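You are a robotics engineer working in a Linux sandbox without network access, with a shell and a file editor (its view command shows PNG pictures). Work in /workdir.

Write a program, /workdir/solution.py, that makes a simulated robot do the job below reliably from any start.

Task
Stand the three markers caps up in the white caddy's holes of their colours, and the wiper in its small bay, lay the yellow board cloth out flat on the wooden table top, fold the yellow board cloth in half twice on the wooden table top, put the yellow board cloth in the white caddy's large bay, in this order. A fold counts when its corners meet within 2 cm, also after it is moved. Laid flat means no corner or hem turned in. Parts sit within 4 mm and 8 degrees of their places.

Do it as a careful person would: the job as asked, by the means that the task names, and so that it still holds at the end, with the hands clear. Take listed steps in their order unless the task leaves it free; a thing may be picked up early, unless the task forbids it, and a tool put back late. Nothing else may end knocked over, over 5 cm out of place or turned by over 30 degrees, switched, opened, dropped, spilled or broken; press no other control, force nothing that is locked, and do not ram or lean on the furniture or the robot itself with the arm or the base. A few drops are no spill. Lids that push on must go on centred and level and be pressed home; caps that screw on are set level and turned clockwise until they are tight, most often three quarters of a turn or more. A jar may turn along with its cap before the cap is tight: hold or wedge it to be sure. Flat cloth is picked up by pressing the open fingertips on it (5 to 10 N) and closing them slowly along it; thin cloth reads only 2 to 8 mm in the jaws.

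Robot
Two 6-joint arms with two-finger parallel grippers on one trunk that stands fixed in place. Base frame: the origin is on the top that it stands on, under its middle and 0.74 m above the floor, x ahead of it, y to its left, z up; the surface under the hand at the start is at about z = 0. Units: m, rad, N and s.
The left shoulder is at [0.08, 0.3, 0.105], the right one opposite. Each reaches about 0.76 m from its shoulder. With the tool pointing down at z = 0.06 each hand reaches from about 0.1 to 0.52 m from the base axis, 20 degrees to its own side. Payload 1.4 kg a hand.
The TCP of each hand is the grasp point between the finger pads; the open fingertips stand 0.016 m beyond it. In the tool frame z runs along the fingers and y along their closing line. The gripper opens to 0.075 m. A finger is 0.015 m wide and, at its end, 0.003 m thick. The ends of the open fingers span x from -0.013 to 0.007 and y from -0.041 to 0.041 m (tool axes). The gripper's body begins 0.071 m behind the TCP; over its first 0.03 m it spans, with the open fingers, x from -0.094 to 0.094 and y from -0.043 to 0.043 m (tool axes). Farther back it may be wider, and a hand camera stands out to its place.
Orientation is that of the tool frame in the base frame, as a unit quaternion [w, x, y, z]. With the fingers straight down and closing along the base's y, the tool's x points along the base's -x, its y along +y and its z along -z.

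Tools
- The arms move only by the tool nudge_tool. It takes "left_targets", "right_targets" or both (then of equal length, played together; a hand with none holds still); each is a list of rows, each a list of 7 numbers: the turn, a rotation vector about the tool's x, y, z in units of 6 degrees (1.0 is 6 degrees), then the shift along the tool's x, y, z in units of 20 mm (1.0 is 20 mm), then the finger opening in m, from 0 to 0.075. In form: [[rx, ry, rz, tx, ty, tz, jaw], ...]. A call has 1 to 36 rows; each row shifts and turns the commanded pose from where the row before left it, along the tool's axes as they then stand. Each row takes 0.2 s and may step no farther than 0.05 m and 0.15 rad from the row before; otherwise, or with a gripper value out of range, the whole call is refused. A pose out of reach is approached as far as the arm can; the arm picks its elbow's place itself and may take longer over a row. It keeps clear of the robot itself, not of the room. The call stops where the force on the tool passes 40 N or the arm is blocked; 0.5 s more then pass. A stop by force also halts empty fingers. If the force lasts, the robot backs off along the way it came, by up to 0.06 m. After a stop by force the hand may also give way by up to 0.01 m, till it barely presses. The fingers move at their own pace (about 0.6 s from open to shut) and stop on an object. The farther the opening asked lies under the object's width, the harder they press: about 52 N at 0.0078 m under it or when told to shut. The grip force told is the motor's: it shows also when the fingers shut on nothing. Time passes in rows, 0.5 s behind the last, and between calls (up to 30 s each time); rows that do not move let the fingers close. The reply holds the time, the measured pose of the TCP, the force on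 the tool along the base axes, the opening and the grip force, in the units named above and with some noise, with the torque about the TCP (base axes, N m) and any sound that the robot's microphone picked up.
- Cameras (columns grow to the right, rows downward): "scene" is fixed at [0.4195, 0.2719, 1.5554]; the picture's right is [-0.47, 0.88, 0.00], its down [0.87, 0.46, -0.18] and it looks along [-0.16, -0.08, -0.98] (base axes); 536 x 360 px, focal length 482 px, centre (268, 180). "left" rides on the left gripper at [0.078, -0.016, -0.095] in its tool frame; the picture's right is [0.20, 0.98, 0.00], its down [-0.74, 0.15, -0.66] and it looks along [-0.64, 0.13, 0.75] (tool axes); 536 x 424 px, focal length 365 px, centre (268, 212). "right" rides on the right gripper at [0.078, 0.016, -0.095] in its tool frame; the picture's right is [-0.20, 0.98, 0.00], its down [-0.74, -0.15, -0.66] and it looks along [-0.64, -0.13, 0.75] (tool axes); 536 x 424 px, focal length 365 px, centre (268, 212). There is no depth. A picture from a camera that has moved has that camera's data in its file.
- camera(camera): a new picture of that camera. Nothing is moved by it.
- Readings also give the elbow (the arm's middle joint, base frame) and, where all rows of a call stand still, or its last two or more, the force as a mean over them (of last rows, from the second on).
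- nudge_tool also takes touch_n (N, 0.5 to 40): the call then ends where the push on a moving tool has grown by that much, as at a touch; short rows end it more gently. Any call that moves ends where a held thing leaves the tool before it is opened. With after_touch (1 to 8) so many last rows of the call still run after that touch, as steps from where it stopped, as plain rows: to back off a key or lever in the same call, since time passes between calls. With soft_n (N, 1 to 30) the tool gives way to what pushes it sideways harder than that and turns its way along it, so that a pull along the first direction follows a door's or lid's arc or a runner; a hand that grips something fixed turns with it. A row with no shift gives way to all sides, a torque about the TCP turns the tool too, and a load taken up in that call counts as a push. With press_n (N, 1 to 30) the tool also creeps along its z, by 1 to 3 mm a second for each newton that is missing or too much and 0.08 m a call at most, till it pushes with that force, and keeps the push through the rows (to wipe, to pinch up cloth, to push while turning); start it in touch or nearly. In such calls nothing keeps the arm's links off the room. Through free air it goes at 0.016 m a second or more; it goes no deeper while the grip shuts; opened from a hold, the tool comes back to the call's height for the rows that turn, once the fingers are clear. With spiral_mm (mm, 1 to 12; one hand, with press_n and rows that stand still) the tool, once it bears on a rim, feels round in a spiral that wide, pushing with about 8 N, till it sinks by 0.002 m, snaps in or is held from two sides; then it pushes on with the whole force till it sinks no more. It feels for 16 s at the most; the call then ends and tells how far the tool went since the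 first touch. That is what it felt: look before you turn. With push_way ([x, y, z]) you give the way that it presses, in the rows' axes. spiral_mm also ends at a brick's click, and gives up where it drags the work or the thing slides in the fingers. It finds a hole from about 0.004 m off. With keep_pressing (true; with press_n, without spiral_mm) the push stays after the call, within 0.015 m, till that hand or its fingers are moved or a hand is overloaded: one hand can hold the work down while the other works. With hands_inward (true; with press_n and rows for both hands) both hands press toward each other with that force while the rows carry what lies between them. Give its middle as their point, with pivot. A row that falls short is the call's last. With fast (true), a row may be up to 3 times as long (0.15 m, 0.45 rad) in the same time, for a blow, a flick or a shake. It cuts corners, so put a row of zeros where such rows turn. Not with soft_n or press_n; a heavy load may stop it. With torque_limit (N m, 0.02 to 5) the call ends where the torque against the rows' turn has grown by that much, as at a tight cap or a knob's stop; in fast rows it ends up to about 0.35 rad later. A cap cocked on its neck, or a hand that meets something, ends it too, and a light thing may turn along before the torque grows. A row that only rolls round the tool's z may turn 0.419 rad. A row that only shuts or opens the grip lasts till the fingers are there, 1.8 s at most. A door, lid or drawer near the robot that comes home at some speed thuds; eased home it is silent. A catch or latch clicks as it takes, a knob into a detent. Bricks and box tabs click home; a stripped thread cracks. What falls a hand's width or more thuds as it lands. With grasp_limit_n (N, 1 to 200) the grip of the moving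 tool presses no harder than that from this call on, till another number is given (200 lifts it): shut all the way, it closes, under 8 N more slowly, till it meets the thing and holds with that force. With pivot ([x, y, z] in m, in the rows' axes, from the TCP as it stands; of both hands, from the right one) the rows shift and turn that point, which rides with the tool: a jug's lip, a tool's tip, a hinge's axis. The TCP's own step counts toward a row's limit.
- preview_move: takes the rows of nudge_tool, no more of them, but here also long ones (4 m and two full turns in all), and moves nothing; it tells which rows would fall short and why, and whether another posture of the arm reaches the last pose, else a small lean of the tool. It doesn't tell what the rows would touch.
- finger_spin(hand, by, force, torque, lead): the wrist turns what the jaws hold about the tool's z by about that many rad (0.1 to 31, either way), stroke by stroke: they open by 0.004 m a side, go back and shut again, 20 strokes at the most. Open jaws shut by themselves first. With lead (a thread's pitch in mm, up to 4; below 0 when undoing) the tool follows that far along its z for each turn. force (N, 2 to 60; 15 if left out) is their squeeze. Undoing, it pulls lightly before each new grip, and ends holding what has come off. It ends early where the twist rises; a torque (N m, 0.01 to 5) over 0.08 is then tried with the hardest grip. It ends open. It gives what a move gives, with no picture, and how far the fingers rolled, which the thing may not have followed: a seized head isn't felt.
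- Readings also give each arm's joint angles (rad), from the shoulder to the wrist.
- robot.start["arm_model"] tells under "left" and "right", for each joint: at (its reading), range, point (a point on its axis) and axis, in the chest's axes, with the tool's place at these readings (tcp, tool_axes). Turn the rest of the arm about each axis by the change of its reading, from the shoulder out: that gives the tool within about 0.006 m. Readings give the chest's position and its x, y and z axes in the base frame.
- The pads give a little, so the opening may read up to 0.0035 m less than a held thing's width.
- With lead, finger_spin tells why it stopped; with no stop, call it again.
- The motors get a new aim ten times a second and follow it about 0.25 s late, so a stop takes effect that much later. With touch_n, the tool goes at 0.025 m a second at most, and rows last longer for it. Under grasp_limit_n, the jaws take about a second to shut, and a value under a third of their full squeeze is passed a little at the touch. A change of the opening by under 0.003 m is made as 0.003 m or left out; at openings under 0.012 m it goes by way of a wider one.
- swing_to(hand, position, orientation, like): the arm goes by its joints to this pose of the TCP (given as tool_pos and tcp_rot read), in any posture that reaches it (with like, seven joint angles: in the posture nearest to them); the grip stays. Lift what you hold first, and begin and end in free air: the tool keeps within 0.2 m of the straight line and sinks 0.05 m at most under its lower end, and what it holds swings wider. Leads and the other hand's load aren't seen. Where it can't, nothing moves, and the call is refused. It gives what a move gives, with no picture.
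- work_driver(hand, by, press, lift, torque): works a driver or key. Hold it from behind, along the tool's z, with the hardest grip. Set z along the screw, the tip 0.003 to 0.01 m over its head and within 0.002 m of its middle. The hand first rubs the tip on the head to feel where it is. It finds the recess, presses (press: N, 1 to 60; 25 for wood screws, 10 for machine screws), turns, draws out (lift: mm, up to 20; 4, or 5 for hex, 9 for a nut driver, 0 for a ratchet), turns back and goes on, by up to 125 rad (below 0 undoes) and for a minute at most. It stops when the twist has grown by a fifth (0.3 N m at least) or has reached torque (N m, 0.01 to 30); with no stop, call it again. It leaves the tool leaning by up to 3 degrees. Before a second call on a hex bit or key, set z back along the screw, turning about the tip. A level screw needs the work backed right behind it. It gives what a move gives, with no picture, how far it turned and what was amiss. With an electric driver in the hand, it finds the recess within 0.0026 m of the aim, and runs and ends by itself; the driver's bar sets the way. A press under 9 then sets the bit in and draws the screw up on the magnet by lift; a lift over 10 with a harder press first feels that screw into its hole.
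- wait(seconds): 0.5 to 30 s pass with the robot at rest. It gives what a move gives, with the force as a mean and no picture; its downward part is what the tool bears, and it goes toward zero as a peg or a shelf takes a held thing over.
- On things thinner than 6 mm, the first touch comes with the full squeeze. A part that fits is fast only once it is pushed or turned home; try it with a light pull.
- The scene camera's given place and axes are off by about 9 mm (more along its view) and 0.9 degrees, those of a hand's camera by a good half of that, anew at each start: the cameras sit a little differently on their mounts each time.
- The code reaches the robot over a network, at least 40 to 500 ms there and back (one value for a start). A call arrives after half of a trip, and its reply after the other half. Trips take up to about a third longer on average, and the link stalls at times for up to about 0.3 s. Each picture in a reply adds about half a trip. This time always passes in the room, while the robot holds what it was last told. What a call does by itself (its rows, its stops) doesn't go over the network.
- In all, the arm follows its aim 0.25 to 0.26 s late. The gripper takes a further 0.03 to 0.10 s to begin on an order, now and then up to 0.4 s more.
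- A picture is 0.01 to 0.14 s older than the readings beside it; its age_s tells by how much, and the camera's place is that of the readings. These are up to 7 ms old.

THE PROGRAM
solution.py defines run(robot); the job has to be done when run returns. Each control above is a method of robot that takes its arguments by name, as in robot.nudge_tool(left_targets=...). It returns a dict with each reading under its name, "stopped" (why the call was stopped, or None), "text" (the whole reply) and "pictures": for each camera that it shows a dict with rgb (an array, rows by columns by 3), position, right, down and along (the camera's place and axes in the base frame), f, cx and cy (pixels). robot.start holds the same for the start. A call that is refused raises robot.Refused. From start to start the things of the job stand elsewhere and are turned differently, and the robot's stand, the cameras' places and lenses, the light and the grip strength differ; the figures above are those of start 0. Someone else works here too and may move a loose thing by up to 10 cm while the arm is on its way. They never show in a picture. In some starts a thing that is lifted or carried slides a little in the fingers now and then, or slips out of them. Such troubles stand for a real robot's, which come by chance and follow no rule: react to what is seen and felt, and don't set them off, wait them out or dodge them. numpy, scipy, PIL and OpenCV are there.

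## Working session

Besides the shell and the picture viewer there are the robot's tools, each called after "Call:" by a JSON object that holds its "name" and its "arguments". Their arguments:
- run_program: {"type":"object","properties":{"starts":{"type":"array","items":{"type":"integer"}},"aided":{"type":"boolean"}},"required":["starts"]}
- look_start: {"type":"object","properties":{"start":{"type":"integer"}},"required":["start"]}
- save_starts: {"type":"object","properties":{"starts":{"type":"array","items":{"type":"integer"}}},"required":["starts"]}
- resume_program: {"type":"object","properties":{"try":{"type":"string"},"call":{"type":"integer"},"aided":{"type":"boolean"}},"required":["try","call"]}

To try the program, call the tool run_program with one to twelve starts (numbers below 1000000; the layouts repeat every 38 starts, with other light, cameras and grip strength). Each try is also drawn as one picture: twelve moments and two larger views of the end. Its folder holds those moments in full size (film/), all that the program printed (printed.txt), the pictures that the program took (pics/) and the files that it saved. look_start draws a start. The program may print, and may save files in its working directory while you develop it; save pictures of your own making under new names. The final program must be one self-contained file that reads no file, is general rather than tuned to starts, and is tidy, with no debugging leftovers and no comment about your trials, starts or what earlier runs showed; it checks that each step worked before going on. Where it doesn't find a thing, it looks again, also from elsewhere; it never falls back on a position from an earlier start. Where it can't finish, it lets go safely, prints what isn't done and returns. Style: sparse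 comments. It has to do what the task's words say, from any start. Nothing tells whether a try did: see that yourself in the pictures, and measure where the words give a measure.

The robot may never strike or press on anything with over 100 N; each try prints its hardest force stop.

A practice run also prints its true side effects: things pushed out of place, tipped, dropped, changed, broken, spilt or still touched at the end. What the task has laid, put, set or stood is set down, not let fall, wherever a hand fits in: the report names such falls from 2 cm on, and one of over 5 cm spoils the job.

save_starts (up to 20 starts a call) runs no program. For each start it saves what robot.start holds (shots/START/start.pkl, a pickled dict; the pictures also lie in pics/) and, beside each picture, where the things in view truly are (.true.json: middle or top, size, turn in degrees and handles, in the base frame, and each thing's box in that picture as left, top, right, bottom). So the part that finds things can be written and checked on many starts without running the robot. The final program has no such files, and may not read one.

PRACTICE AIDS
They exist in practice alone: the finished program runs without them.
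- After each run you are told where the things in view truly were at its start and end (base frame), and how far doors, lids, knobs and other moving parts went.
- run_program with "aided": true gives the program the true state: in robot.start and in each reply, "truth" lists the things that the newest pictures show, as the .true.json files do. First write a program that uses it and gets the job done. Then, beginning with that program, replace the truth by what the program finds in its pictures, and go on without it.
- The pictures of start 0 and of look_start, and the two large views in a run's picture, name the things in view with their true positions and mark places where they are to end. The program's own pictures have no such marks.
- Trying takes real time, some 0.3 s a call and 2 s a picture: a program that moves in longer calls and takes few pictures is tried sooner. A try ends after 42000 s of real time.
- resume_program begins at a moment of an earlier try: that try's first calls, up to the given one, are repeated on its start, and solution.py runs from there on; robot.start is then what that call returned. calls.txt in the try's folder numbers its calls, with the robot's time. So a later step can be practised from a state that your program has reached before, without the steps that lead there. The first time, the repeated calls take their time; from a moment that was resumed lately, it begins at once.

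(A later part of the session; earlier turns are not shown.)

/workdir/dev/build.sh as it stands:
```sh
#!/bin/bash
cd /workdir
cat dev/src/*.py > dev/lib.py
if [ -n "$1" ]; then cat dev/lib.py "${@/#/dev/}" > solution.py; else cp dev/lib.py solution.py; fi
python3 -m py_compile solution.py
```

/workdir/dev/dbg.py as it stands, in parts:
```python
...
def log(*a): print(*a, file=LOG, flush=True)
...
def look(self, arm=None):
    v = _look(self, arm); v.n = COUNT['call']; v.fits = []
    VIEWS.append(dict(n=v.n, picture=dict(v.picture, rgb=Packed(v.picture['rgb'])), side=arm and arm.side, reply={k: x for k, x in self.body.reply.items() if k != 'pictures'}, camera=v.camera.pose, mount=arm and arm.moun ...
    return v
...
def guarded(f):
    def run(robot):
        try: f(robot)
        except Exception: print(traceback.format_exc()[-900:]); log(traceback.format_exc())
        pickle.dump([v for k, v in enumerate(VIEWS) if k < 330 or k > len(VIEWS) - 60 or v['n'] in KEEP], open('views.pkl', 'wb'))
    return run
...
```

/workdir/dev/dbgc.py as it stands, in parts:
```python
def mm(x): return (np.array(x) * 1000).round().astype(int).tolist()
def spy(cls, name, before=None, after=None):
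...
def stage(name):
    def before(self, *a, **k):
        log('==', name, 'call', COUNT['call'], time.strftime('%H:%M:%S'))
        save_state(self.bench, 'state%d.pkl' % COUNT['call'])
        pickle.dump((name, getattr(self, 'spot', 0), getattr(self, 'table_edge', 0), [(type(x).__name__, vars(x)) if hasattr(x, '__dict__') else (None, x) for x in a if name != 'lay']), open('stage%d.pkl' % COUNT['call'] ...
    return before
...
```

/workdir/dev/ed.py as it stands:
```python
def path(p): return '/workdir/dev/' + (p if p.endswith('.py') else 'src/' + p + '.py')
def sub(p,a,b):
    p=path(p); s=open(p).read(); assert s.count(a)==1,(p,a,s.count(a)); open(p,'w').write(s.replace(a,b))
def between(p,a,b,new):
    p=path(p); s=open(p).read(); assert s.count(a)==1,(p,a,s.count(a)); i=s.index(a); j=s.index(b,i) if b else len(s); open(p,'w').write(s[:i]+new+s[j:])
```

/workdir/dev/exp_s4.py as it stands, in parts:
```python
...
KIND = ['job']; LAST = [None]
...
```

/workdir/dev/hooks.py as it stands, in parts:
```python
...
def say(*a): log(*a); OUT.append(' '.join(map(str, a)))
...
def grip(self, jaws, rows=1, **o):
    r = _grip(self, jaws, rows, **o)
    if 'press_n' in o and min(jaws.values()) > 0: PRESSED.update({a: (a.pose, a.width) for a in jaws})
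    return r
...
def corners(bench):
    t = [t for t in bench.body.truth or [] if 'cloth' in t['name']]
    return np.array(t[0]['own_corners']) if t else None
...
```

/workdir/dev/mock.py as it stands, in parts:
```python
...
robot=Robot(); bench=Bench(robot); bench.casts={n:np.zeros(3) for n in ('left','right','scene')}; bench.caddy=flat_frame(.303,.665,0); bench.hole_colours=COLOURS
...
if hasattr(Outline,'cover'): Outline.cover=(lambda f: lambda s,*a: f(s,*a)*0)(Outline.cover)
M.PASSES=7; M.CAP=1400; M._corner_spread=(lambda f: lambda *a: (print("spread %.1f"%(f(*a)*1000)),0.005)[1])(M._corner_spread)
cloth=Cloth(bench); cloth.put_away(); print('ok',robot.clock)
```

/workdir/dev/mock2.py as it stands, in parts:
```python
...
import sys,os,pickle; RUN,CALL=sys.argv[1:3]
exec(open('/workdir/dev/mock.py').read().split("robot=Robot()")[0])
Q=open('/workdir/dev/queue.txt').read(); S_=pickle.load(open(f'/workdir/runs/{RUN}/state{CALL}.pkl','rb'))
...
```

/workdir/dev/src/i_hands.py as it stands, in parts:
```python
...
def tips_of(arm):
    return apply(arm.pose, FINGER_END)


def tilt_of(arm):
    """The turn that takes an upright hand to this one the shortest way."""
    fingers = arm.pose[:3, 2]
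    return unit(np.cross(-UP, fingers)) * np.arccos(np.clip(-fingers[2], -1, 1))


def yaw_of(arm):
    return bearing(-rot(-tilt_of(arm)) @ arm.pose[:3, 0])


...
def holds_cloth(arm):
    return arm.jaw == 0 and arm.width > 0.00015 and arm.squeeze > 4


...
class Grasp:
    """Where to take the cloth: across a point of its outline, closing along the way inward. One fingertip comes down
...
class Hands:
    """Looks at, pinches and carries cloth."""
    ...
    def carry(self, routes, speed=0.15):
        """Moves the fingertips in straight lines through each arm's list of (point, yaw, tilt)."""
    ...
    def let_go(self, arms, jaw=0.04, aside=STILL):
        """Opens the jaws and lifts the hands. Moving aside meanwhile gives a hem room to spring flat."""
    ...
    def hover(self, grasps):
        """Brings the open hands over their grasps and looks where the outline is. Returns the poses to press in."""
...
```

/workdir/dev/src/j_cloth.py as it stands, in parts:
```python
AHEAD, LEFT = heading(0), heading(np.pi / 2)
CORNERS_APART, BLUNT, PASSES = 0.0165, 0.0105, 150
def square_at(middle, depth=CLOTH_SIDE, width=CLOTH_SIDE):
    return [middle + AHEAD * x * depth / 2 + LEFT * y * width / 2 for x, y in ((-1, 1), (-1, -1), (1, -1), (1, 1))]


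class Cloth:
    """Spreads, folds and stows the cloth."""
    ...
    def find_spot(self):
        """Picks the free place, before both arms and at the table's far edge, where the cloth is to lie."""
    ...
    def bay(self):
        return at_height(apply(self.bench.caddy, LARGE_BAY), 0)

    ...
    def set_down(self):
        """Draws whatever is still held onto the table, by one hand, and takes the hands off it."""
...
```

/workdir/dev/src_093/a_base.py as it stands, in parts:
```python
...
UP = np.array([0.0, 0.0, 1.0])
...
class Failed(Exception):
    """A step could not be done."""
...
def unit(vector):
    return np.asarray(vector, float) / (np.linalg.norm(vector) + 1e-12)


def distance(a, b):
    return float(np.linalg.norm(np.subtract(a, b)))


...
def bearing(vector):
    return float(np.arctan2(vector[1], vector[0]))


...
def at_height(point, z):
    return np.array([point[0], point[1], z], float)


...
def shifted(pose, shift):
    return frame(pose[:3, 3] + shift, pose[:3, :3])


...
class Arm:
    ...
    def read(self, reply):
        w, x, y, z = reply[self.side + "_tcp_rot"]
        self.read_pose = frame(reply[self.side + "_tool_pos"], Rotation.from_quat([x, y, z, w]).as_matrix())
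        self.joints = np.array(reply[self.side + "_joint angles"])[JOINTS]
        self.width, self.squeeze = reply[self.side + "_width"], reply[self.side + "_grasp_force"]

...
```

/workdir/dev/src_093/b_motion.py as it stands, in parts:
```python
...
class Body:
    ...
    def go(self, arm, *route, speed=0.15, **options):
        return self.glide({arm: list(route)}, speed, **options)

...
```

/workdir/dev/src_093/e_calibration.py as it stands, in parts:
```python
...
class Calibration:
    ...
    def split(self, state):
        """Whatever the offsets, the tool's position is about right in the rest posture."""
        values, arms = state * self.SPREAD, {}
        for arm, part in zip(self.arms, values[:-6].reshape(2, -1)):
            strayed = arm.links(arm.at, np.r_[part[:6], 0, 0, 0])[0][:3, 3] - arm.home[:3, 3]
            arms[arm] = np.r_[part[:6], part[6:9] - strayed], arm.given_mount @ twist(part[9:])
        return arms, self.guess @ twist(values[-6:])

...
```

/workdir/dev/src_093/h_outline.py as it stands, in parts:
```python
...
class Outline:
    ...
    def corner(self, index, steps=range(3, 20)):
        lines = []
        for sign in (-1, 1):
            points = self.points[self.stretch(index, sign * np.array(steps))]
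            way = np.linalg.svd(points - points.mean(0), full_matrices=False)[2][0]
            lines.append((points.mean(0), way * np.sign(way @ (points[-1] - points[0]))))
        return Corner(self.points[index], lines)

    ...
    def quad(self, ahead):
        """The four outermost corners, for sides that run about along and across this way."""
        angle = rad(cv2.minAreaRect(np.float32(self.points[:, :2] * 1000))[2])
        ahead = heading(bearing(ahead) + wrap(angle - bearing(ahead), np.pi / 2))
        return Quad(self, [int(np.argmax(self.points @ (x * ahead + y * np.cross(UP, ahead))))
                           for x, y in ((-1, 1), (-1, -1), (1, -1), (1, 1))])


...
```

```bash
cd /workdir/dev; python3 - <<'EOF'
from ed import sub
sub('j_cloth', '''        for self.tolerance in np.linspace(CORNERS_APART, 0.02, PASSES):
            try:
''', '''        for tolerance in np.linspace(CORNERS_APART, 0.02, PASSES):
            self.tolerance = tolerance
            try:
''')
EOF
cat > exp_s13.py <<'EOF'
import random
PEEK = False; BEGAN = time.time(); CAP = 56 * 60; RNG = random.Random(time.time_ns())
def nearest(bench, p):
    C = corners(bench); return C is not None and mm(C[np.argmin(np.linalg.norm(C - p, axis=1))])
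def uncurl(self, arm, point, inward):
    zp = RNG.choice([6, 3]); grasp = Grasp(point, inward, 0.013, 0.017, 0.0)
    pose = self.hover({arm: grasp})[arm]; KEEP.add(COUNT['call']); first = COUNT['call']; before = nearest(self.bench, point)
    for _ in range(2): self.body.go(arm, shifted(pose, zp / 1000 * UP), speed=0.06)
    self.body.grip({arm: 0.0}); held, w, tips = bool(holds_cloth(arm)), round(arm.width * 1000, 1), mm(tips_of(arm))
    log('  UNC', arm.side[0], mm(point), zp, held, w)
    if held:
        start, yaw, tilt = at_height(tips_of(arm), 0), yaw_of(arm), tilt_of(arm)
        for arc in (((0.025, 0.035), (0.06, 0.028), (0.07, 0.008)), ((0.05, 0.033), (0.015, 0.03), (-0.006, 0.016))):
            self.carry({arm: [(start + reach * inward + z * UP, yaw, tilt) for reach, z in arc]}, 0.1)
    self.let_go([arm], 0.03); v = self.bench.look(arm); KEEP.add(v.n)
    log('UNCURL', dict(arm=arm.side[0], point=mm(point), edge=mm(grasp.point), way=int(np.degrees(bearing(inward))), zp=zp, held=held, w=w, tips=tips, before=before, after=nearest(self.bench, point), pics=(first, v.n)))
Hands.uncurl = uncurl
spy(Cloth, 'uncurl', stage('uncurl'))
spy(Cloth, 'uncurl', lambda s, *a: (KIND.__setitem__(0, 'uncurl'), LAST.__setitem__(0, None)))
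_advance = Cloth.advance
def advance(self):
    age = time.time() - BEGAN
    if age > CAP - 120 and LAST[0] not in ('fold_again', 'flatten', 'stow', 'slide') or age > CAP + 120: raise Failed('time')
    if not _advance(self): return False
    C = corners(self.bench); say('DONE', COUNT['call'], int(age / 60), C is not None and mm(max(distance(a, b) for a, b in combinations(C, 2)))); print(OUT[-1])
    if age > CAP - 900: return True
    self.setbacks = 3; self.looks = [self.bay()]
    return _advance(self)
Cloth.advance = advance
run = guarded(run)
EOF
cd ..; dev/build.sh dbg.py dbgc.py hooks.py exp_s13.py
cat > dev/mock3.py <<'EOF'
src=open('/workdir/dev/mock.py').read().split("M.PASSES=7")[0]
exec(src)
def cut(P,d=.022):
    out=[]
    for k in range(4):
        out+=[P[k]+unit(P[k-1]-P[k])*d,P[k]+unit(P[(k+1)%4]-P[k])*d]
    return np.array(out)
for dx in (0,-.012,.012):
    robot.poly=cut(np.array(A)+dx*AHEAD); robot.corners=np.array(A)
    cloth=Cloth(bench); cloth.find_spot(); cloth.looks=square_at(cloth.spot - 0.03 * AHEAD, 0.23, 0.26)
    for _ in range(3):
        try: print(cloth.advance(), cloth.uncurled, robot.clock)
        except Setback as e: print('setback',e); cloth.set_down()
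EOF
time python3 dev/mock3.py; grep -E '^==|UNCURL|quad|!!' /tmp/mock/log.txt | cut -c1-220; time python3 dev/mock.py 2>&1 | tail -12
```

```text
False {0, 1, 2, 3} 71.70000000000029
False {0, 1, 2, 3} 99.29999999999957
False set() 131.79999999999868
False {0, 1, 2, 3} 214.19999999999564
False {0, 1, 2, 3} 250.59999999999425
False set() 289.59999999999627
False {0, 1, 2, 3} 361.499999999996
False {0, 1, 2, 3} 389.29999999999893
setback the cloth has moved
  quad 0.98 [[190, 251], [189, -17], [481, -31], [480, 253]] [268, 292, 284, 290] dents [7, 18, 7, 6] blunts [14, 18, 15, 14] [0 2 3 0]
== uncurl call 15 05:33:27
UNCURL {'arm': 'l', 'point': [190, 251, 0], 'edge': [197, 244, 0], 'way': -44, 'zp': 3, 'held': True, 'w': 3.0, 'tips': [195, 246, 3], 'before': [188, 258, 0], 'after': [188, 258, 0], 'pics': (17, 25)}
UNCURL {'arm': 'r', 'point': [189, -17, 0], 'edge': [190, -16, 0], 'way': 43, 'zp': 3, 'held': True, 'w': 3.0, 'tips': [189, -17, 3], 'before': [188, -37, 0], 'after': [188, -37, 0], 'pics': (27, 35)}
UNCURL {'arm': 'r', 'point': [481, -31, 0], 'edge': [474, -24, 0], 'way': 133, 'zp': 6, 'held': True, 'w': 3.0, 'tips': [475, -25, 6], 'before': [483, -37, 0], 'after': [483, -37, 0], 'pics': (37, 45)}
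UNCURL {'arm': 'l', 'point': [480, 253, 0], 'edge': [472, 245, 0], 'way': -134, 'zp': 3, 'held': True, 'w': 3.0, 'tips': [473, 246, 3], 'before': [483, 258, 0], 'after': [483, 258, 0], 'pics': (47, 55)}
  quad 0.98 [[190, 252], [200, -36], [480, -33], [482, 246]] [288, 280, 279, 292] dents [11, 7, 6, 10] blunts [14, 18, 14, 17] [3 1 1 0]
== smooth call 67 05:33:29
  quad 0.98 [[190, 252], [200, -36], [480, -33], [482, 246]] [288, 280, 279, 292] dents [11, 7, 6, 10] blunts [14, 18, 14, 17] [3 1 1 0]
== spread call 87 05:33:30
== lay call 94 05:33:31
  quad 0.98 [[176, 246], [176, -25], [470, -26], [460, 256]] [271, 294, 282, 284] dents [5, 11, 9, 9] blunts [17, 17, 17, 17] [1 0 2 0]
== uncurl call 118 05:33:32
UNCURL {'arm': 'l', 'point': [176, 246, 0], 'edge': [182, 241, 0], 'way': -44, 'zp': 6, 'held': True, 'w': 3.0, 'tips': [181, 242, 6], 'before': [188, 258, 0], 'after': [188, 258, 0], 'pics': (120, 128)}
UNCURL {'arm': 'r', 'point': [176, -25, 0], 'edge': [181, -20, 0], 'way': 44, 'zp': 3, 'held': True, 'w': 3.0, 'tips': [180, -21, 3], 'before': [188, -37, 0], 'after': [188, -37, 0], 'pics': (130, 138)}
UNCURL {'arm': 'r', 'point': [470, -26, 0], 'edge': [465, -21, 0], 'way': 135, 'zp': 3, 'held': True, 'w': 3.0, 'tips': [466, -22, 3], 'before': [483, -37, 0], 'after': [483, -37, 0], 'pics': (140, 148)}
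UNCURL {'arm': 'l', 'point': [460, 256, 0], 'edge': [455, 250, 0], 'way': -133, 'zp': 6, 'held': True, 'w': 3.0, 'tips': [456, 251, 6], 'before': [483, 258, 0], 'after': [483, 258, 0], 'pics': (150, 158)}
  quad 0.98 [[176, 246], [176, -25], [460, -36], [470, 246]] [271, 285, 282, 294] dents [5, 10, 9, 10] blunts [17, 17, 17, 17] [0 2 0 1]
== smooth call 174 05:33:35
  quad 0.98 [[176, 246], [176, -25], [460, -36], [470, 246]] [271, 285, 282, 294] dents [5, 10, 9, 10] blunts [17, 17, 17, 17] [0 2 0 1]
== spread call 197 05:33:36
== lay call 204 05:33:36
  quad 0.98 [[203, 254], [200, -26], [493, -29], [494, 244]] [281, 293, 273, 291] dents [6, 9, 6, 11] blunts [14, 16, 15, 18] [1 0 0 1]
== uncurl call 225 05:33:38
UNCURL {'arm': 'l', 'point': [203, 254, 0], 'edge': [212, 246, 0], 'way': -46, 'zp': 6, 'held': True, 'w': 3.0, 'tips': [210, 247, 6], 'before': [188, 258, 0], 'after': [188, 258, 0], 'pics': (227, 235)}
UNCURL {'arm': 'r', 'point': [200, -26, 0], 'edge': [206, -21, 0], 'way': 44, 'zp': 3, 'held': True, 'w': 3.0, 'tips': [204, -22, 3], 'before': [188, -37, 0], 'after': [188, -37, 0], 'pics': (237, 245)}
UNCURL {'arm': 'r', 'point': [493, -29, 0], 'edge': [486, -22, 0], 'way': 134, 'zp': 3, 'held': True, 'w': 3.0, 'tips': [488, -23, 3], 'before': [483, -37, 0], 'after': [483, -37, 0], 'pics': (247, 255)}
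UNCURL {'arm': 'l', 'point': [494, 244, 0], 'edge': [490, 240, 0], 'way': -136, 'zp': 3, 'held': True, 'w': 3.0, 'tips': [491, 241, 3], 'before': [483, 258, 0], 'after': [483, 258, 0], 'pics': (257, 265)}
  quad 0.98 [[204, 255], [212, -36], [494, -27], [482, 256]] [291, 282, 284, 278] dents [11, 8, 11, 7] blunts [14, 18, 16, 18] [1 0 0 2]
== smooth call 277 05:33:40
  quad 0.98 [[204, 255], [212, -36], [494, -27], [482, 256]] [291, 282, 284, 278] dents [11, 8, 11, 7] blunts [14, 18, 16, 18] [1 0 0 2]
== spread call 297 05:33:41
  !! hover the cloth has moved
== set_down call 299 05:33:41
spread 10.5
DONE 110 0 0
Traceback (most recent call last):
  File "/workdir/dev/mock.py", line 48, in <module>
    cloth=Cloth(bench); cloth.put_away(); print('ok',robot.clock)
                        ~~~~~~~~~~~~~~^^
  File "/workdir/solution.py", line 2321, in g
    try: r = f(self, *a, **k)
             ~^^^^^^^^^^^^^^^
  File "/workdir/solution.py", line 2155, in put_away
    raise Failed("the cloth could not be folded and put away")
solution.Failed: the cloth could not be folded and put away
real	0m16.284s
user	0m12.910s
sys	0m2.981s

real	0m13.720s
user	0m11.633s
sys	0m1.133s
```

```bash
cd /workdir/dev; python3 - <<'EOF'
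from ed import sub
sub('h_outline', '''        self.blunts = np.array([distance(outline.corner(index, range(12, 36)).apex, outline.points[index]) for index in indices])
''', '''        self.apexes = np.array([outline.corner(index, range(12, 36)).apex for index in indices])
        self.blunts = np.linalg.norm(self.apexes - outline.points[indices], axis=1)
''')
sub('j_cloth', '''            self.uncurled.add(k)
            self.hands.uncurl(self.right if k in (1, 2) else self.left, quad.corners[k], unit(quad.inward[k] + quad.inward[k - 1]))
''', '''            self.uncurled.add(k)
            inward = unit(quad.inward[k] + quad.inward[k - 1])
            tip = quad.apexes[k] + inward * ((quad.corners[k] - quad.apexes[k]) @ inward)
            self.hands.uncurl(self.right if k in (1, 2) else self.left, (tip + quad.corners[k]) / 2, inward)
''')
EOF
cd ..; dev/build.sh dbg.py dbgc.py hooks.py exp_s13.py; python3 dev/mock3.py | tail -3; grep -E 'UNCURL' /tmp/mock/log.txt | head -4 | cut -c1-200
```

```text
False {0, 1, 2, 3} 361.499999999996
False {0, 1, 2, 3} 389.0999999999989
setback the cloth has moved
UNCURL {'arm': 'l', 'point': [190, 252, 0], 'edge': [198, 244, 0], 'way': -44, 'zp': 3, 'held': True, 'w': 3.0, 'tips': [197, 246, 3], 'before': [188, 258, 0], 'after': [188, 258, 0], 'pics': (17, 25)
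UNCURL {'arm': 'r', 'point': [194, -21, 0], 'edge': [194, -21, 0], 'way': 43, 'zp': 3, 'held': True, 'w': 3.0, 'tips': [193, -22, 3], 'before': [188, -37, 0], 'after': [188, -37, 0], 'pics': (27, 35)}
UNCURL {'arm': 'r', 'point': [480, -32, 0], 'edge': [473, -24, 0], 'way': 133, 'zp': 3, 'held': True, 'w': 3.0, 'tips': [474, -26, 3], 'before': [483, -37, 0], 'after': [483, -37, 0], 'pics': (37, 45)
UNCURL {'arm': 'l', 'point': [479, 253, 0], 'edge': [471, 245, 0], 'way': -134, 'zp': 3, 'held': True, 'w': 3.0, 'tips': [473, 246, 3], 'before': [483, 258, 0], 'after': [483, 258, 0], 'pics': (47, 55
```

Call:
{"name": "run_program", "arguments": {"starts": [166,167,168,169,170,171,172,173,174,175,176,177], "aided": true}}

```text
start 166: the program ran to its end; ended at 1267 s after 606 calls; force stops 0; side effects: none; picture: runs/096_start166/film.png
truly, at the start (base frame, m): red board marker middle [0.292, 0.251, 0.01], turned 91.0 degrees; green board marker middle [0.29, 0.312, 0.01], turned 91.0 degrees; blue board marker middle [0.398, 0.405, 0.01], turned 63.0 degrees; orange board wiper middle [0.39, 0.503, 0.015], turned -169.0 degrees; yellow board cloth middle [0.189, 0.436, 0.018], its own corners [[0.189, 0.353, 0.001], [0.083, 0.466, 0.002], [0.147, 0.486, 0.019], [0.291, 0.414, 0.001]], 29% lying open; wooden table top top [0.151, 0.035, 0.0], turned 90.0 degrees; white caddy's large bay top [0.36, 0.665, 0.005], turned 90.0 degrees; blue t-shirt middle [0.267, -0.162, 0.025], its own corners (two of the hem, then the upper outer ends) [[0.353, -0.161, 0.002], [0.269, -0.129, 0.014], [0.29, -0.261, 0.001], [0.283, -0.088, 0.001]], the middle of its top edge [0.201, -0.249, 0.003], 19% lying open; folded blue t-shirt middle [0.315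, -0.532, 0.031], turned 91.0 degrees; folded blue t-shirt middle [0.307, -0.537, 0.01], turned 89.0 degrees; white caddy middle [0.303, 0.665, 0.025], turned 90.0 degrees
truly, at the end (base frame, m): red board marker middle [0.174, 0.603, 0.072], turned 4.0 degrees; green board marker middle [0.174, 0.663, 0.072], turned 4.0 degrees; blue board marker middle [0.173, 0.723, 0.072], turned 4.0 degrees; orange board wiper middle [0.23, 0.664, 0.02], turned -90.0 degrees; yellow board cloth middle [0.418, 0.109, 0.002], its own corners [[0.49, 0.258, 0.007], [0.486, -0.037, 0.007], [0.484, -0.041, 0.001], [0.491, 0.256, 0.001]], 51% lying open; wooden table top top [0.151, 0.035, 0.0], turned 90.0 degrees; white caddy's large bay top [0.361, 0.665, 0.005], turned 90.0 degrees; blue t-shirt middle [0.267, -0.162, 0.025], its own corners (two of the hem, then the upper outer ends) [[0.353, -0.161, 0.002], [0.269, -0.129, 0.014], [0.29, -0.261, 0.001], [0.283, -0.088, 0.001]], the middle of its top edge [0.201, -0.249, 0.003], 19% lying open; white caddy middle [0.304, 0.665, 0.025], turned 90.0 degrees; folded blue t-shirt middle [0.315, -0.532, 0.031], turned 91.0 degrees; folded blue t-shirt middle [0.307, -0.537, 0.01], turned 89.0 degrees
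Stopped: time. Not done: spreading, folding and stowing the cloth.

start 167: the program ran to its end; ended at 1321 s after 664 calls; force stops 0; side effects: none; picture: runs/096_start167/film.png
truly, at the start (base frame, m): red board marker middle [0.383, 0.383, 0.01], turned 93.0 degrees; green board marker middle [0.403, 0.268, 0.01], turned 54.0 degrees; blue board marker middle [0.397, 0.432, 0.01], turned 87.0 degrees; orange board wiper middle [0.351, 0.501, 0.015], turned 178.0 degrees; yellow board cloth middle [0.189, 0.436, 0.018], its own corners [[0.189, 0.353, 0.001], [0.083, 0.466, 0.002], [0.147, 0.486, 0.019], [0.291, 0.414, 0.001]], 29% lying open; wooden table top top [0.151, 0.035, 0.0], turned 90.0 degrees; white caddy's large bay top [0.36, 0.665, 0.005], turned 90.0 degrees; blue t-shirt middle [0.267, -0.162, 0.025], its own corners (two of the hem, then the upper outer ends) [[0.353, -0.161, 0.002], [0.269, -0.129, 0.014], [0.29, -0.261, 0.001], [0.283, -0.088, 0.001]], the middle of its top edge [0.201, -0.249, 0.003], 19% lying open; folded blue t-shirt middle [0.315, -0.532, 0.031], turned 91.0 degrees; folded blue t-shirt middle [0.307, -0.537, 0.01], turned 89.0 degrees; white caddy middle [0.303, 0.665, 0.025], turned 90.0 degrees
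truly, at the end (base frame, m): red board marker middle [0.173, 0.603, 0.072], turned -2.0 degrees; green board marker middle [0.172, 0.665, 0.072], turned 3.0 degrees; blue board marker middle [0.173, 0.724, 0.072], turned 4.0 degrees; orange board wiper middle [0.231, 0.665, 0.02], turned -90.0 degrees; yellow board cloth middle [0.353, 0.678, 0.01], its own corners [[0.423, 0.606, 0.011], [0.42, 0.614, 0.006], [0.421, 0.617, 0.007], [0.424, 0.603, 0.006]], 25% lying open; wooden table top top [0.151, 0.035, 0.0], turned 90.0 degrees; white caddy's large bay top [0.36, 0.665, 0.005], turned 90.0 degrees; blue t-shirt middle [0.267, -0.162, 0.025], its own corners (two of the hem, then the upper outer ends) [[0.353, -0.161, 0.002], [0.269, -0.129, 0.014], [0.29, -0.261, 0.001], [0.283, -0.088, 0.001]], the middle of its top edge [0.201, -0.249, 0.003], 19% lying open; white caddy middle [0.304, 0.665, 0.025], turned 90.0 degrees; folded blue t-shirt middle [0.315, -0.532, 0.031], turned 91.0 degrees; folded blue t-shirt middle [0.307, -0.537, 0.01], turned 89.0 degrees
DONE 660 51 14

start 168: the program ran to its end; ended at 1019 s after 659 calls; force stops 0; side effects: none; picture: runs/096_start168/film.png
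truly, at the start (base frame, m): red board marker middle [0.337, 0.257, 0.01], turned 81.0 degrees; green board marker middle [0.39, 0.321, 0.01], turned 103.0 degrees; blue board marker middle [0.396, 0.399, 0.01], turned 84.0 degrees; orange board wiper middle [0.314, 0.506, 0.015], turned 168.0 degrees; yellow board cloth middle [0.189, 0.436, 0.018], its own corners [[0.189, 0.353, 0.001], [0.083, 0.466, 0.002], [0.147, 0.486, 0.019], [0.291, 0.414, 0.001]], 29% lying open; wooden table top top [0.151, 0.035, 0.0], turned 90.0 degrees; white caddy's large bay top [0.36, 0.665, 0.005], turned 90.0 degrees; blue t-shirt middle [0.267, -0.162, 0.025], its own corners (two of the hem, then the upper outer ends) [[0.353, -0.161, 0.002], [0.269, -0.129, 0.014], [0.29, -0.261, 0.001], [0.283, -0.088, 0.001]], the middle of its top edge [0.201, -0.249, 0.003], 19% lying open; folded blue t-shirt middle [0.315, -0.532, 0.031], turned 91.0 degrees; folded blue t-shirt middle [0.307, -0.537, 0.01], turned 89.0 degrees; white caddy middle [0.303, 0.665, 0.025], turned 90.0 degrees
truly, at the end (base frame, m): red board marker middle [0.173, 0.606, 0.072], turned 3.0 degrees; green board marker middle [0.173, 0.666, 0.072], turned 3.0 degrees; blue board marker middle [0.173, 0.726, 0.072], turned 2.0 degrees; orange board wiper middle [0.23, 0.666, 0.02], turned -89.0 degrees; yellow board cloth middle [0.257, 0.111, 0.018], its own corners [[0.184, 0.098, 0.001], [0.22, 0.126, 0.001], [0.209, 0.121, 0.001], [0.203, 0.113, 0.001]], 19% lying open; wooden table top top [0.151, 0.035, 0.0], turned 90.0 degrees; white caddy's large bay top [0.36, 0.665, 0.005], turned 90.0 degrees; blue t-shirt middle [0.275, -0.141, 0.023], its own corners (two of the hem, then the upper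 outer ends) [[0.36, -0.15, 0.002], [0.281, -0.11, 0.015], [0.289, -0.247, 0.001], [0.293, -0.072, 0.001]], the middle of its top edge [0.196, -0.223, 0.003], 19% lying open; white caddy middle [0.304, 0.665, 0.025], turned 90.0 degrees; folded blue t-shirt middle [0.315, -0.532, 0.031], turned 91.0 degrees; folded blue t-shirt middle [0.307, -0.537, 0.01], turned 89.0 degrees
Stopped: time. Not done: spreading, folding and stowing the cloth.

start 169: the program ran to its end; ended at 1262 s after 723 calls; force stops 0; side effects: none; picture: runs/096_start169/film.png
truly, at the start (base frame, m): red board marker middle [0.368, 0.292, 0.01], turned 93.0 degrees; green board marker middle [0.416, 0.364, 0.01], turned 91.0 degrees; blue board marker middle [0.379, 0.43, 0.01], turned 102.0 degrees; orange board wiper middle [0.362, 0.52, 0.015], turned -167.0 degrees; yellow board cloth middle [0.189, 0.436, 0.018], its own corners [[0.189, 0.353, 0.001], [0.083, 0.466, 0.002], [0.147, 0.486, 0.019], [0.291, 0.414, 0.001]], 29% lying open; wooden table top top [0.151, 0.035, 0.0], turned 90.0 degrees; white caddy's large bay top [0.36, 0.665, 0.005], turned 90.0 degrees; blue t-shirt middle [0.267, -0.162, 0.025], its own corners (two of the hem, then the upper outer ends) [[0.353, -0.161, 0.002], [0.269, -0.129, 0.014], [0.29, -0.261, 0.001], [0.283, -0.088, 0.001]], the middle of its top edge [0.201, -0.249, 0.003], 19% lying open; folded blue t-shirt middle [0.315, -0.532, 0.031], turned 91.0 degrees; folded blue t-shirt middle [0.307, -0.537, 0.01], turned 89.0 degrees; white caddy middle [0.303, 0.665, 0.025], turned 90.0 degrees
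truly, at the end (base frame, m): red board marker middle [0.173, 0.604, 0.072], turned -1.0 degrees; green board marker middle [0.173, 0.663, 0.072], turned -1.0 degrees; blue board marker middle [0.173, 0.725, 0.072], turned -1.0 degrees; orange board wiper middle [0.23, 0.665, 0.02], turned -90.0 degrees; yellow board cloth middle [0.239, 0.125, 0.02], its own corners [[0.294, 0.188, 0.001], [0.325, 0.085, 0.01], [0.232, 0.153, 0.001], [0.255, 0.104, 0.016]], 22% lying open; wooden table top top [0.151, 0.035, 0.0], turned 90.0 degrees; white caddy's large bay top [0.36, 0.665, 0.005], turned 90.0 degrees; blue t-shirt middle [0.267, -0.162, 0.025], its own corners (two of the hem, then the upper outer ends) [[0.353, -0.161, 0.002], [0.269, -0.129, 0.014], [0.29, -0.261, 0.001], [0.283, -0.088, 0.001]], the middle of its top edge [0.201, -0.249, 0.003], 19% lying open; white caddy middle [0.304, 0.665, 0.025], turned 90.0 degrees; folded blue t-shirt middle [0.315, -0.532, 0.031], turned 91.0 degrees; folded blue t-shirt middle [0.307, -0.537, 0.01], turned 89.0 degrees
Stopped: time. Not done: spreading, folding and stowing the cloth.

start 170: the program ran to its end; ended at 1136 s after 733 calls; force stops 0; side effects: none; picture: runs/096_start170/film.png
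truly, at the start (base frame, m): red board marker middle [0.377, 0.376, 0.01], turned 96.0 degrees; green board marker middle [0.315, 0.269, 0.01], turned 54.0 degrees; blue board marker middle [0.4, 0.427, 0.01], turned 100.0 degrees; orange board wiper middle [0.424, 0.5, 0.015], turned -178.0 degrees; yellow board cloth middle [0.189, 0.436, 0.018], its own corners [[0.189, 0.353, 0.001], [0.083, 0.466, 0.002], [0.147, 0.486, 0.019], [0.291, 0.414, 0.001]], 29% lying open; wooden table top top [0.151, 0.035, 0.0], turned 90.0 degrees; white caddy's large bay top [0.36, 0.665, 0.005], turned 90.0 degrees; blue t-shirt middle [0.267, -0.162, 0.025], its own corners (two of the hem, then the upper outer ends) [[0.353, -0.161, 0.002], [0.269, -0.129, 0.014], [0.29, -0.261, 0.001], [0.283, -0.088, 0.001]], the middle of its top edge [0.201, -0.249, 0.003], 19% lying open; folded blue t-shirt middle [0.315, -0.532, 0.031], turned 91.0 degrees; folded blue t-shirt middle [0.307, -0.537, 0.01], turned 89.0 degrees; white caddy middle [0.303, 0.665, 0.025], turned 90.0 degrees
truly, at the end (base frame, m): red board marker middle [0.173, 0.607, 0.072], turned 3.0 degrees; green board marker middle [0.173, 0.665, 0.072], turned 2.0 degrees; blue board marker middle [0.172, 0.727, 0.072], turned 3.0 degrees; orange board wiper middle [0.231, 0.666, 0.02], turned -90.0 degrees; yellow board cloth middle [0.352, 0.668, 0.009], its own corners [[0.427, 0.602, 0.013], [0.427, 0.6, 0.009], [0.418, 0.597, 0.008], [0.425, 0.602, 0.006]], 26% lying open; wooden table top top [0.151, 0.035, 0.0], turned 90.0 degrees; white caddy's large bay top [0.36, 0.665, 0.005], turned 90.0 degrees; blue t-shirt middle [0.267, -0.162, 0.025], its own corners (two of the hem, then the upper outer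 ends) [[0.353, -0.161, 0.002], [0.269, -0.129, 0.014], [0.29, -0.261, 0.001], [0.283, -0.088, 0.001]], the middle of its top edge [0.201, -0.249, 0.003], 19% lying open; white caddy middle [0.304, 0.665, 0.025], turned 90.0 degrees; folded blue t-shirt middle [0.315, -0.532, 0.031], turned 91.0 degrees; folded blue t-shirt middle [0.307, -0.537, 0.01], turned 89.0 degrees
DONE 729 45 11

start 171: the program ran to its end; ended at 1256 s after 793 calls; force stops 0; side effects: none; picture: runs/096_start171/film.png
truly, at the start (base frame, m): red board marker middle [0.304, 0.266, 0.01], turned 106.0 degrees; green board marker middle [0.312, 0.339, 0.01], turned 107.0 degrees; blue board marker middle [0.394, 0.409, 0.01], turned 105.0 degrees; orange board wiper middle [0.357, 0.506, 0.015], turned 161.0 degrees; yellow board cloth middle [0.189, 0.436, 0.018], its own corners [[0.189, 0.353, 0.001], [0.083, 0.466, 0.002], [0.147, 0.486, 0.019], [0.291, 0.414, 0.001]], 29% lying open; wooden table top top [0.151, 0.035, 0.0], turned 90.0 degrees; white caddy's large bay top [0.36, 0.665, 0.005], turned 90.0 degrees; blue t-shirt middle [0.267, -0.162, 0.025], its own corners (two of the hem, then the upper outer ends) [[0.353, -0.161, 0.002], [0.269, -0.129, 0.014], [0.29, -0.261, 0.001], [0.283, -0.088, 0.001]], the middle of its top edge [0.201, -0.249, 0.003], 19% lying open; folded blue t-shirt middle [0.315, -0.532, 0.031], turned 91.0 degrees; folded blue t-shirt middle [0.307, -0.537, 0.01], turned 89.0 degrees; white caddy middle [0.303, 0.665, 0.025], turned 90.0 degrees
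truly, at the end (base frame, m): red board marker middle [0.172, 0.604, 0.072], turned 3.0 degrees; green board marker middle [0.173, 0.664, 0.072], turned -1.0 degrees; blue board marker middle [0.172, 0.724, 0.072], turned 3.0 degrees; orange board wiper middle [0.231, 0.666, 0.02], turned -90.0 degrees; yellow board cloth middle [0.319, 0.116, 0.003], its own corners [[0.475, 0.252, 0.001], [0.18, 0.258, 0.01], [0.208, -0.019, 0.002], [0.44, -0.039, 0.001]], 90% lying open; wooden table top top [0.151, 0.035, 0.0], turned 90.0 degrees; white caddy's large bay top [0.36, 0.665, 0.005], turned 90.0 degrees; blue t-shirt middle [0.267, -0.162, 0.025], its own corners (two of the hem, then the upper outer ends) [[0.353, -0.161, 0.002], [0.269, -0.129, 0.014], [0.29, -0.261, 0.001], [0.283, -0.088, 0.001]], the middle of its top edge [0.201, -0.249, 0.003], 19% lying open; white caddy middle [0.304, 0.665, 0.025], turned 90.0 degrees; folded blue t-shirt middle [0.315, -0.532, 0.031], turned 91.0 degrees; folded blue t-shirt middle [0.307, -0.537, 0.01], turned 89.0 degrees
DONE 466 26 9
Stopped: time. Not done: spreading, folding and stowing the cloth.

start 172: the program ran to its end; ended at 1288 s after 798 calls; force stops 0; side effects: none; picture: runs/096_start172/film.png
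truly, at the start (base frame, m): red board marker middle [0.38, 0.385, 0.01], turned 86.0 degrees; green board marker middle [0.379, 0.256, 0.01], turned 103.0 degrees; blue board marker middle [0.41, 0.448, 0.01], turned 85.0 degrees; orange board wiper middle [0.359, 0.511, 0.015], turned -179.0 degrees; yellow board cloth middle [0.189, 0.436, 0.018], its own corners [[0.189, 0.353, 0.001], [0.083, 0.466, 0.002], [0.147, 0.486, 0.019], [0.291, 0.414, 0.001]], 29% lying open; wooden table top top [0.151, 0.035, 0.0], turned 90.0 degrees; white caddy's large bay top [0.36, 0.665, 0.005], turned 90.0 degrees; white caddy middle [0.303, 0.665, 0.025], turned 90.0 degrees; blue t-shirt middle [0.267, -0.162, 0.025], its own corners (two of the hem, then the upper outer ends) [[0.353, -0.161, 0.002], [0.269, -0.129, 0.014], [0.29, -0.261, 0.001], [0.283, -0.088, 0.001]], the middle of its top edge [0.201, -0.249, 0.003], 19% lying open; folded blue t-shirt middle [0.315, -0.532, 0.031], turned 91.0 degrees; folded blue t-shirt middle [0.307, -0.537, 0.01], turned 89.0 degrees
truly, at the end (base frame, m): red board marker middle [0.173, 0.604, 0.072], turned 3.0 degrees; green board marker middle [0.171, 0.666, 0.072], turned 3.0 degrees; blue board marker middle [0.172, 0.726, 0.072], turned 3.0 degrees; orange board wiper middle [0.231, 0.666, 0.02], turned -90.0 degrees; yellow board cloth middle [0.308, 0.137, 0.003], its own corners [[0.205, 0.27, 0.028], [0.185, 0.026, 0.008], [0.433, -0.021, 0.003], [0.461, 0.272, 0.008]], 91% lying open; wooden table top top [0.151, 0.035, 0.0], turned 90.0 degrees; white caddy's large bay top [0.36, 0.665, 0.005], turned 90.0 degrees; blue t-shirt middle [0.267, -0.162, 0.025], its own corners (two of the hem, then the upper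 outer ends) [[0.353, -0.161, 0.002], [0.269, -0.129, 0.014], [0.29, -0.261, 0.001], [0.283, -0.088, 0.001]], the middle of its top edge [0.201, -0.249, 0.003], 19% lying open; white caddy middle [0.303, 0.665, 0.025], turned 90.0 degrees; folded blue t-shirt middle [0.315, -0.532, 0.031], turned 91.0 degrees; folded blue t-shirt middle [0.307, -0.537, 0.01], turned 89.0 degrees
Stopped: time. Not done: spreading, folding and stowing the cloth.

start 173: the program ran to its end; ended at 1304 s after 870 calls; force stops 0; side effects: none; picture: runs/096_start173/film.png
truly, at the start (base frame, m): red board marker middle [0.402, 0.384, 0.01], turned 89.0 degrees; green board marker middle [0.363, 0.246, 0.01], turned 86.0 degrees; blue board marker middle [0.304, 0.321, 0.01], turned 107.0 degrees; orange board wiper middle [0.367, 0.522, 0.015], turned 172.0 degrees; yellow board cloth middle [0.189, 0.436, 0.018], its own corners [[0.189, 0.353, 0.001], [0.083, 0.466, 0.002], [0.147, 0.486, 0.019], [0.291, 0.414, 0.001]], 29% lying open; wooden table top top [0.151, 0.035, 0.0], turned 90.0 degrees; white caddy's large bay top [0.36, 0.665, 0.005], turned 90.0 degrees; blue t-shirt middle [0.267, -0.162, 0.025], its own corners (two of the hem, then the upper outer ends) [[0.353, -0.161, 0.002], [0.269, -0.129, 0.014], [0.29, -0.261, 0.001], [0.283, -0.088, 0.001]], the middle of its top edge [0.201, -0.249, 0.003], 19% lying open; folded blue t-shirt middle [0.315, -0.532, 0.031], turned 91.0 degrees; folded blue t-shirt middle [0.307, -0.537, 0.01], turned 89.0 degrees; white caddy middle [0.303, 0.665, 0.025], turned 90.0 degrees
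truly, at the end (base frame, m): red board marker middle [0.175, 0.607, 0.072], turned 3.0 degrees; green board marker middle [0.175, 0.666, 0.072], turned -1.0 degrees; blue board marker middle [0.176, 0.727, 0.072], turned 4.0 degrees; orange board wiper middle [0.234, 0.666, 0.02], turned -91.0 degrees; yellow board cloth middle [0.406, 0.098, 0.002], its own corners [[0.466, 0.25, 0.009], [0.466, -0.029, 0.019], [0.479, -0.046, 0.004], [0.468, 0.249, 0.001]], 50% lying open; wooden table top top [0.151, 0.035, 0.0], turned 90.0 degrees; white caddy's large bay top [0.363, 0.665, 0.005], turned 89.0 degrees; blue t-shirt middle [0.267, -0.162, 0.025], its own corners (two of the hem, then the upper outer ends) [[0.353, -0.161, 0.002], [0.269, -0.129, 0.014], [0.29, -0.261, 0.001], [0.283, -0.088, 0.001]], the middle of its top edge [0.201, -0.249, 0.003], 19% lying open; white caddy middle [0.307, 0.666, 0.025], turned 89.0 degrees; folded blue t-shirt middle [0.315, -0.532, 0.031], turned 91.0 degrees; folded blue t-shirt middle [0.307, -0.537, 0.01], turned 89.0 degrees
Stopped: time. Not done: spreading, folding and stowing the cloth.

start 174: the program ran to its end; ended at 1421 s after 891 calls; force stops 0; side effects: none; picture: runs/096_start174/film.png
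truly, at the start (base frame, m): red board marker middle [0.36, 0.376, 0.01], turned 94.0 degrees; green board marker middle [0.258, 0.295, 0.01], turned 130.0 degrees; blue board marker middle [0.389, 0.441, 0.01], turned 76.0 degrees; orange board wiper middle [0.349, 0.519, 0.015], turned 174.0 degrees; yellow board cloth middle [0.189, 0.436, 0.018], its own corners [[0.189, 0.353, 0.001], [0.083, 0.466, 0.002], [0.147, 0.486, 0.019], [0.291, 0.414, 0.001]], 29% lying open; wooden table top top [0.151, 0.035, 0.0], turned 90.0 degrees; white caddy's large bay top [0.36, 0.665, 0.005], turned 90.0 degrees; blue t-shirt middle [0.267, -0.162, 0.025], its own corners (two of the hem, then the upper outer ends) [[0.353, -0.161, 0.002], [0.269, -0.129, 0.014], [0.29, -0.261, 0.001], [0.283, -0.088, 0.001]], the middle of its top edge [0.201, -0.249, 0.003], 19% lying open; folded blue t-shirt middle [0.315, -0.532, 0.031], turned 91.0 degrees; folded blue t-shirt middle [0.307, -0.537, 0.01], turned 89.0 degrees; white caddy middle [0.303, 0.665, 0.025], turned 90.0 degrees
truly, at the end (base frame, m): red board marker middle [0.173, 0.603, 0.072], turned -1.0 degrees; green board marker middle [0.172, 0.664, 0.072], turned -1.0 degrees; blue board marker middle [0.173, 0.723, 0.072], turned -1.0 degrees; orange board wiper middle [0.231, 0.664, 0.02], turned -90.0 degrees; yellow board cloth middle [0.407, 0.146, 0.002], its own corners [[0.47, 0.299, 0.003], [0.47, 0.298, 0.007], [0.481, 0.003, 0.003], [0.48, 0.003, 0.001]], 51% lying open; wooden table top top [0.151, 0.035, 0.0], turned 90.0 degrees; white caddy's large bay top [0.36, 0.665, 0.005], turned 90.0 degrees; blue t-shirt middle [0.267, -0.162, 0.025], its own corners (two of the hem, then the upper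 outer ends) [[0.353, -0.161, 0.002], [0.269, -0.129, 0.014], [0.29, -0.261, 0.001], [0.283, -0.088, 0.001]], the middle of its top edge [0.201, -0.249, 0.003], 19% lying open; white caddy middle [0.304, 0.665, 0.025], turned 90.0 degrees; folded blue t-shirt middle [0.315, -0.532, 0.031], turned 91.0 degrees; folded blue t-shirt middle [0.307, -0.537, 0.01], turned 89.0 degrees
Stopped: time. Not done: spreading, folding and stowing the cloth.

start 175: the program ran to its end; ended at 1271 s after 738 calls; force stops 0; side effects: none; picture: runs/096_start175/film.png
truly, at the start (base frame, m): red board marker middle [0.379, 0.379, 0.01], turned 90.0 degrees; green board marker middle [0.273, 0.309, 0.01], turned 90.0 degrees; blue board marker middle [0.405, 0.439, 0.01], turned 97.0 degrees; orange board wiper middle [0.407, 0.508, 0.015], turned -179.0 degrees; yellow board cloth middle [0.189, 0.436, 0.018], its own corners [[0.189, 0.353, 0.001], [0.083, 0.466, 0.002], [0.147, 0.486, 0.019], [0.291, 0.414, 0.001]], 29% lying open; wooden table top top [0.151, 0.035, 0.0], turned 90.0 degrees; white caddy's large bay top [0.36, 0.665, 0.005], turned 90.0 degrees; blue t-shirt middle [0.267, -0.162, 0.025], its own corners (two of the hem, then the upper outer ends) [[0.353, -0.161, 0.002], [0.269, -0.129, 0.014], [0.29, -0.261, 0.001], [0.283, -0.088, 0.001]], the middle of its top edge [0.201, -0.249, 0.003], 19% lying open; folded blue t-shirt middle [0.315, -0.532, 0.031], turned 91.0 degrees; folded blue t-shirt middle [0.307, -0.537, 0.01], turned 89.0 degrees; white caddy middle [0.303, 0.665, 0.025], turned 90.0 degrees
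truly, at the end (base frame, m): red board marker middle [0.172, 0.606, 0.072], turned -1.0 degrees; green board marker middle [0.173, 0.667, 0.072], turned 0.0 degrees; blue board marker middle [0.173, 0.727, 0.072], turned -2.0 degrees; orange board wiper middle [0.231, 0.667, 0.02], turned -90.0 degrees; yellow board cloth middle [0.402, 0.108, 0.002], its own corners [[0.469, -0.043, 0.001], [0.473, 0.253, 0.001], [0.475, 0.254, 0.005], [0.469, -0.04, 0.003]], 51% lying open; wooden table top top [0.151, 0.035, 0.0], turned 90.0 degrees; white caddy's large bay top [0.36, 0.665, 0.005], turned 90.0 degrees; blue t-shirt middle [0.267, -0.162, 0.025], its own corners (two of the hem, then the upper outer ends) [[0.353, -0.161, 0.002], [0.269, -0.129, 0.014], [0.29, -0.261, 0.001], [0.283, -0.088, 0.001]], the middle of its top edge [0.201, -0.249, 0.003], 19% lying open; white caddy middle [0.304, 0.665, 0.025], turned 90.0 degrees; folded blue t-shirt middle [0.315, -0.532, 0.031], turned 91.0 degrees; folded blue t-shirt middle [0.307, -0.537, 0.01], turned 89.0 degrees
Stopped: time. Not done: spreading, folding and stowing the cloth.

start 176: the program ran to its end; ended at 1391 s after 779 calls; force stops 0; side effects: none; picture: runs/096_start176/film.png
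truly, at the start (base frame, m): red board marker middle [0.326, 0.249, 0.01], turned 92.0 degrees; green board marker middle [0.412, 0.3, 0.01], turned 91.0 degrees; blue board marker middle [0.399, 0.405, 0.01], turned 109.0 degrees; orange board wiper middle [0.391, 0.494, 0.015], turned 174.0 degrees; yellow board cloth middle [0.189, 0.436, 0.018], its own corners [[0.189, 0.353, 0.001], [0.083, 0.466, 0.002], [0.147, 0.486, 0.019], [0.291, 0.414, 0.001]], 29% lying open; wooden table top top [0.151, 0.035, 0.0], turned 90.0 degrees; white caddy's large bay top [0.36, 0.665, 0.005], turned 90.0 degrees; blue t-shirt middle [0.267, -0.162, 0.025], its own corners (two of the hem, then the upper outer ends) [[0.353, -0.161, 0.002], [0.269, -0.129, 0.014], [0.29, -0.261, 0.001], [0.283, -0.088, 0.001]], the middle of its top edge [0.201, -0.249, 0.003], 19% lying open; folded blue t-shirt middle [0.315, -0.532, 0.031], turned 91.0 degrees; folded blue t-shirt middle [0.307, -0.537, 0.01], turned 89.0 degrees; white caddy middle [0.303, 0.665, 0.025], turned 90.0 degrees
truly, at the end (base frame, m): red board marker middle [0.173, 0.607, 0.072], turned 4.0 degrees; green board marker middle [0.174, 0.667, 0.072], turned 3.0 degrees; blue board marker middle [0.173, 0.727, 0.072], turned 3.0 degrees; orange board wiper middle [0.232, 0.667, 0.02], turned -90.0 degrees; yellow board cloth middle [0.35, 0.668, 0.01], its own corners [[0.428, 0.61, 0.006], [0.427, 0.608, 0.007], [0.428, 0.604, 0.011], [0.423, 0.608, 0.014]], 26% lying open; wooden table top top [0.151, 0.035, 0.0], turned 90.0 degrees; white caddy's large bay top [0.361, 0.666, 0.005], turned 90.0 degrees; blue t-shirt middle [0.267, -0.162, 0.025], its own corners (two of the hem, then the upper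 outer ends) [[0.353, -0.161, 0.002], [0.269, -0.129, 0.014], [0.29, -0.261, 0.001], [0.283, -0.088, 0.001]], the middle of its top edge [0.201, -0.249, 0.003], 19% lying open; white caddy middle [0.305, 0.666, 0.025], turned 90.0 degrees; folded blue t-shirt middle [0.315, -0.532, 0.031], turned 91.0 degrees; folded blue t-shirt middle [0.307, -0.537, 0.01], turned 89.0 degrees
DONE 438 27 8
Stopped: time. Not done: spreading, folding and stowing the cloth.

start 177: the program ran to its end; ended at 1177 s after 728 calls; force stops 0; side effects: none; picture: runs/096_start177/film.png
truly, at the start (base frame, m): red board marker middle [0.386, 0.388, 0.01], turned 93.0 degrees; green board marker middle [0.389, 0.216, 0.01], turned 81.0 degrees; blue board marker middle [0.266, 0.306, 0.01], turned 120.0 degrees; orange board wiper middle [0.362, 0.518, 0.015], turned -174.0 degrees; yellow board cloth middle [0.189, 0.436, 0.018], its own corners [[0.189, 0.353, 0.001], [0.083, 0.466, 0.002], [0.147, 0.486, 0.019], [0.291, 0.414, 0.001]], 29% lying open; wooden table top top [0.151, 0.035, 0.0], turned 90.0 degrees; white caddy's large bay top [0.36, 0.665, 0.005], turned 90.0 degrees; blue t-shirt middle [0.267, -0.162, 0.025], its own corners (two of the hem, then the upper outer ends) [[0.353, -0.161, 0.002], [0.269, -0.129, 0.014], [0.29, -0.261, 0.001], [0.283, -0.088, 0.001]], the middle of its top edge [0.201, -0.249, 0.003], 19% lying open; folded blue t-shirt middle [0.315, -0.532, 0.031], turned 91.0 degrees; folded blue t-shirt middle [0.307, -0.537, 0.01], turned 89.0 degrees; white caddy middle [0.303, 0.665, 0.025], turned 90.0 degrees
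truly, at the end (base frame, m): red board marker middle [0.173, 0.604, 0.072], turned -1.0 degrees; green board marker middle [0.173, 0.666, 0.072], turned 0.0 degrees; blue board marker middle [0.171, 0.726, 0.072], turned 0.0 degrees; orange board wiper middle [0.231, 0.664, 0.02], turned -90.0 degrees; yellow board cloth middle [0.266, 0.133, 0.008], its own corners [[0.203, 0.018, 0.018], [0.321, 0.106, 0.016], [0.451, 0.196, 0.001], [0.224, 0.26, 0.018]], 60% lying open; wooden table top top [0.151, 0.035, 0.0], turned 90.0 degrees; white caddy's large bay top [0.36, 0.665, 0.005], turned 90.0 degrees; blue t-shirt middle [0.267, -0.162, 0.025], its own corners (two of the hem, then the upper outer ends) [[0.353, -0.161, 0.002], [0.269, -0.129, 0.014], [0.29, -0.261, 0.001], [0.283, -0.088, 0.001]], the middle of its top edge [0.201, -0.249, 0.003], 19% lying open; white caddy middle [0.304, 0.665, 0.025], turned 90.0 degrees; folded blue t-shirt middle [0.315, -0.532, 0.031], turned 91.0 degrees; folded blue t-shirt middle [0.307, -0.537, 0.01], turned 89.0 degrees
DONE 532 38 12
Stopped: time. Not done: spreading, folding and stowing the cloth.
```

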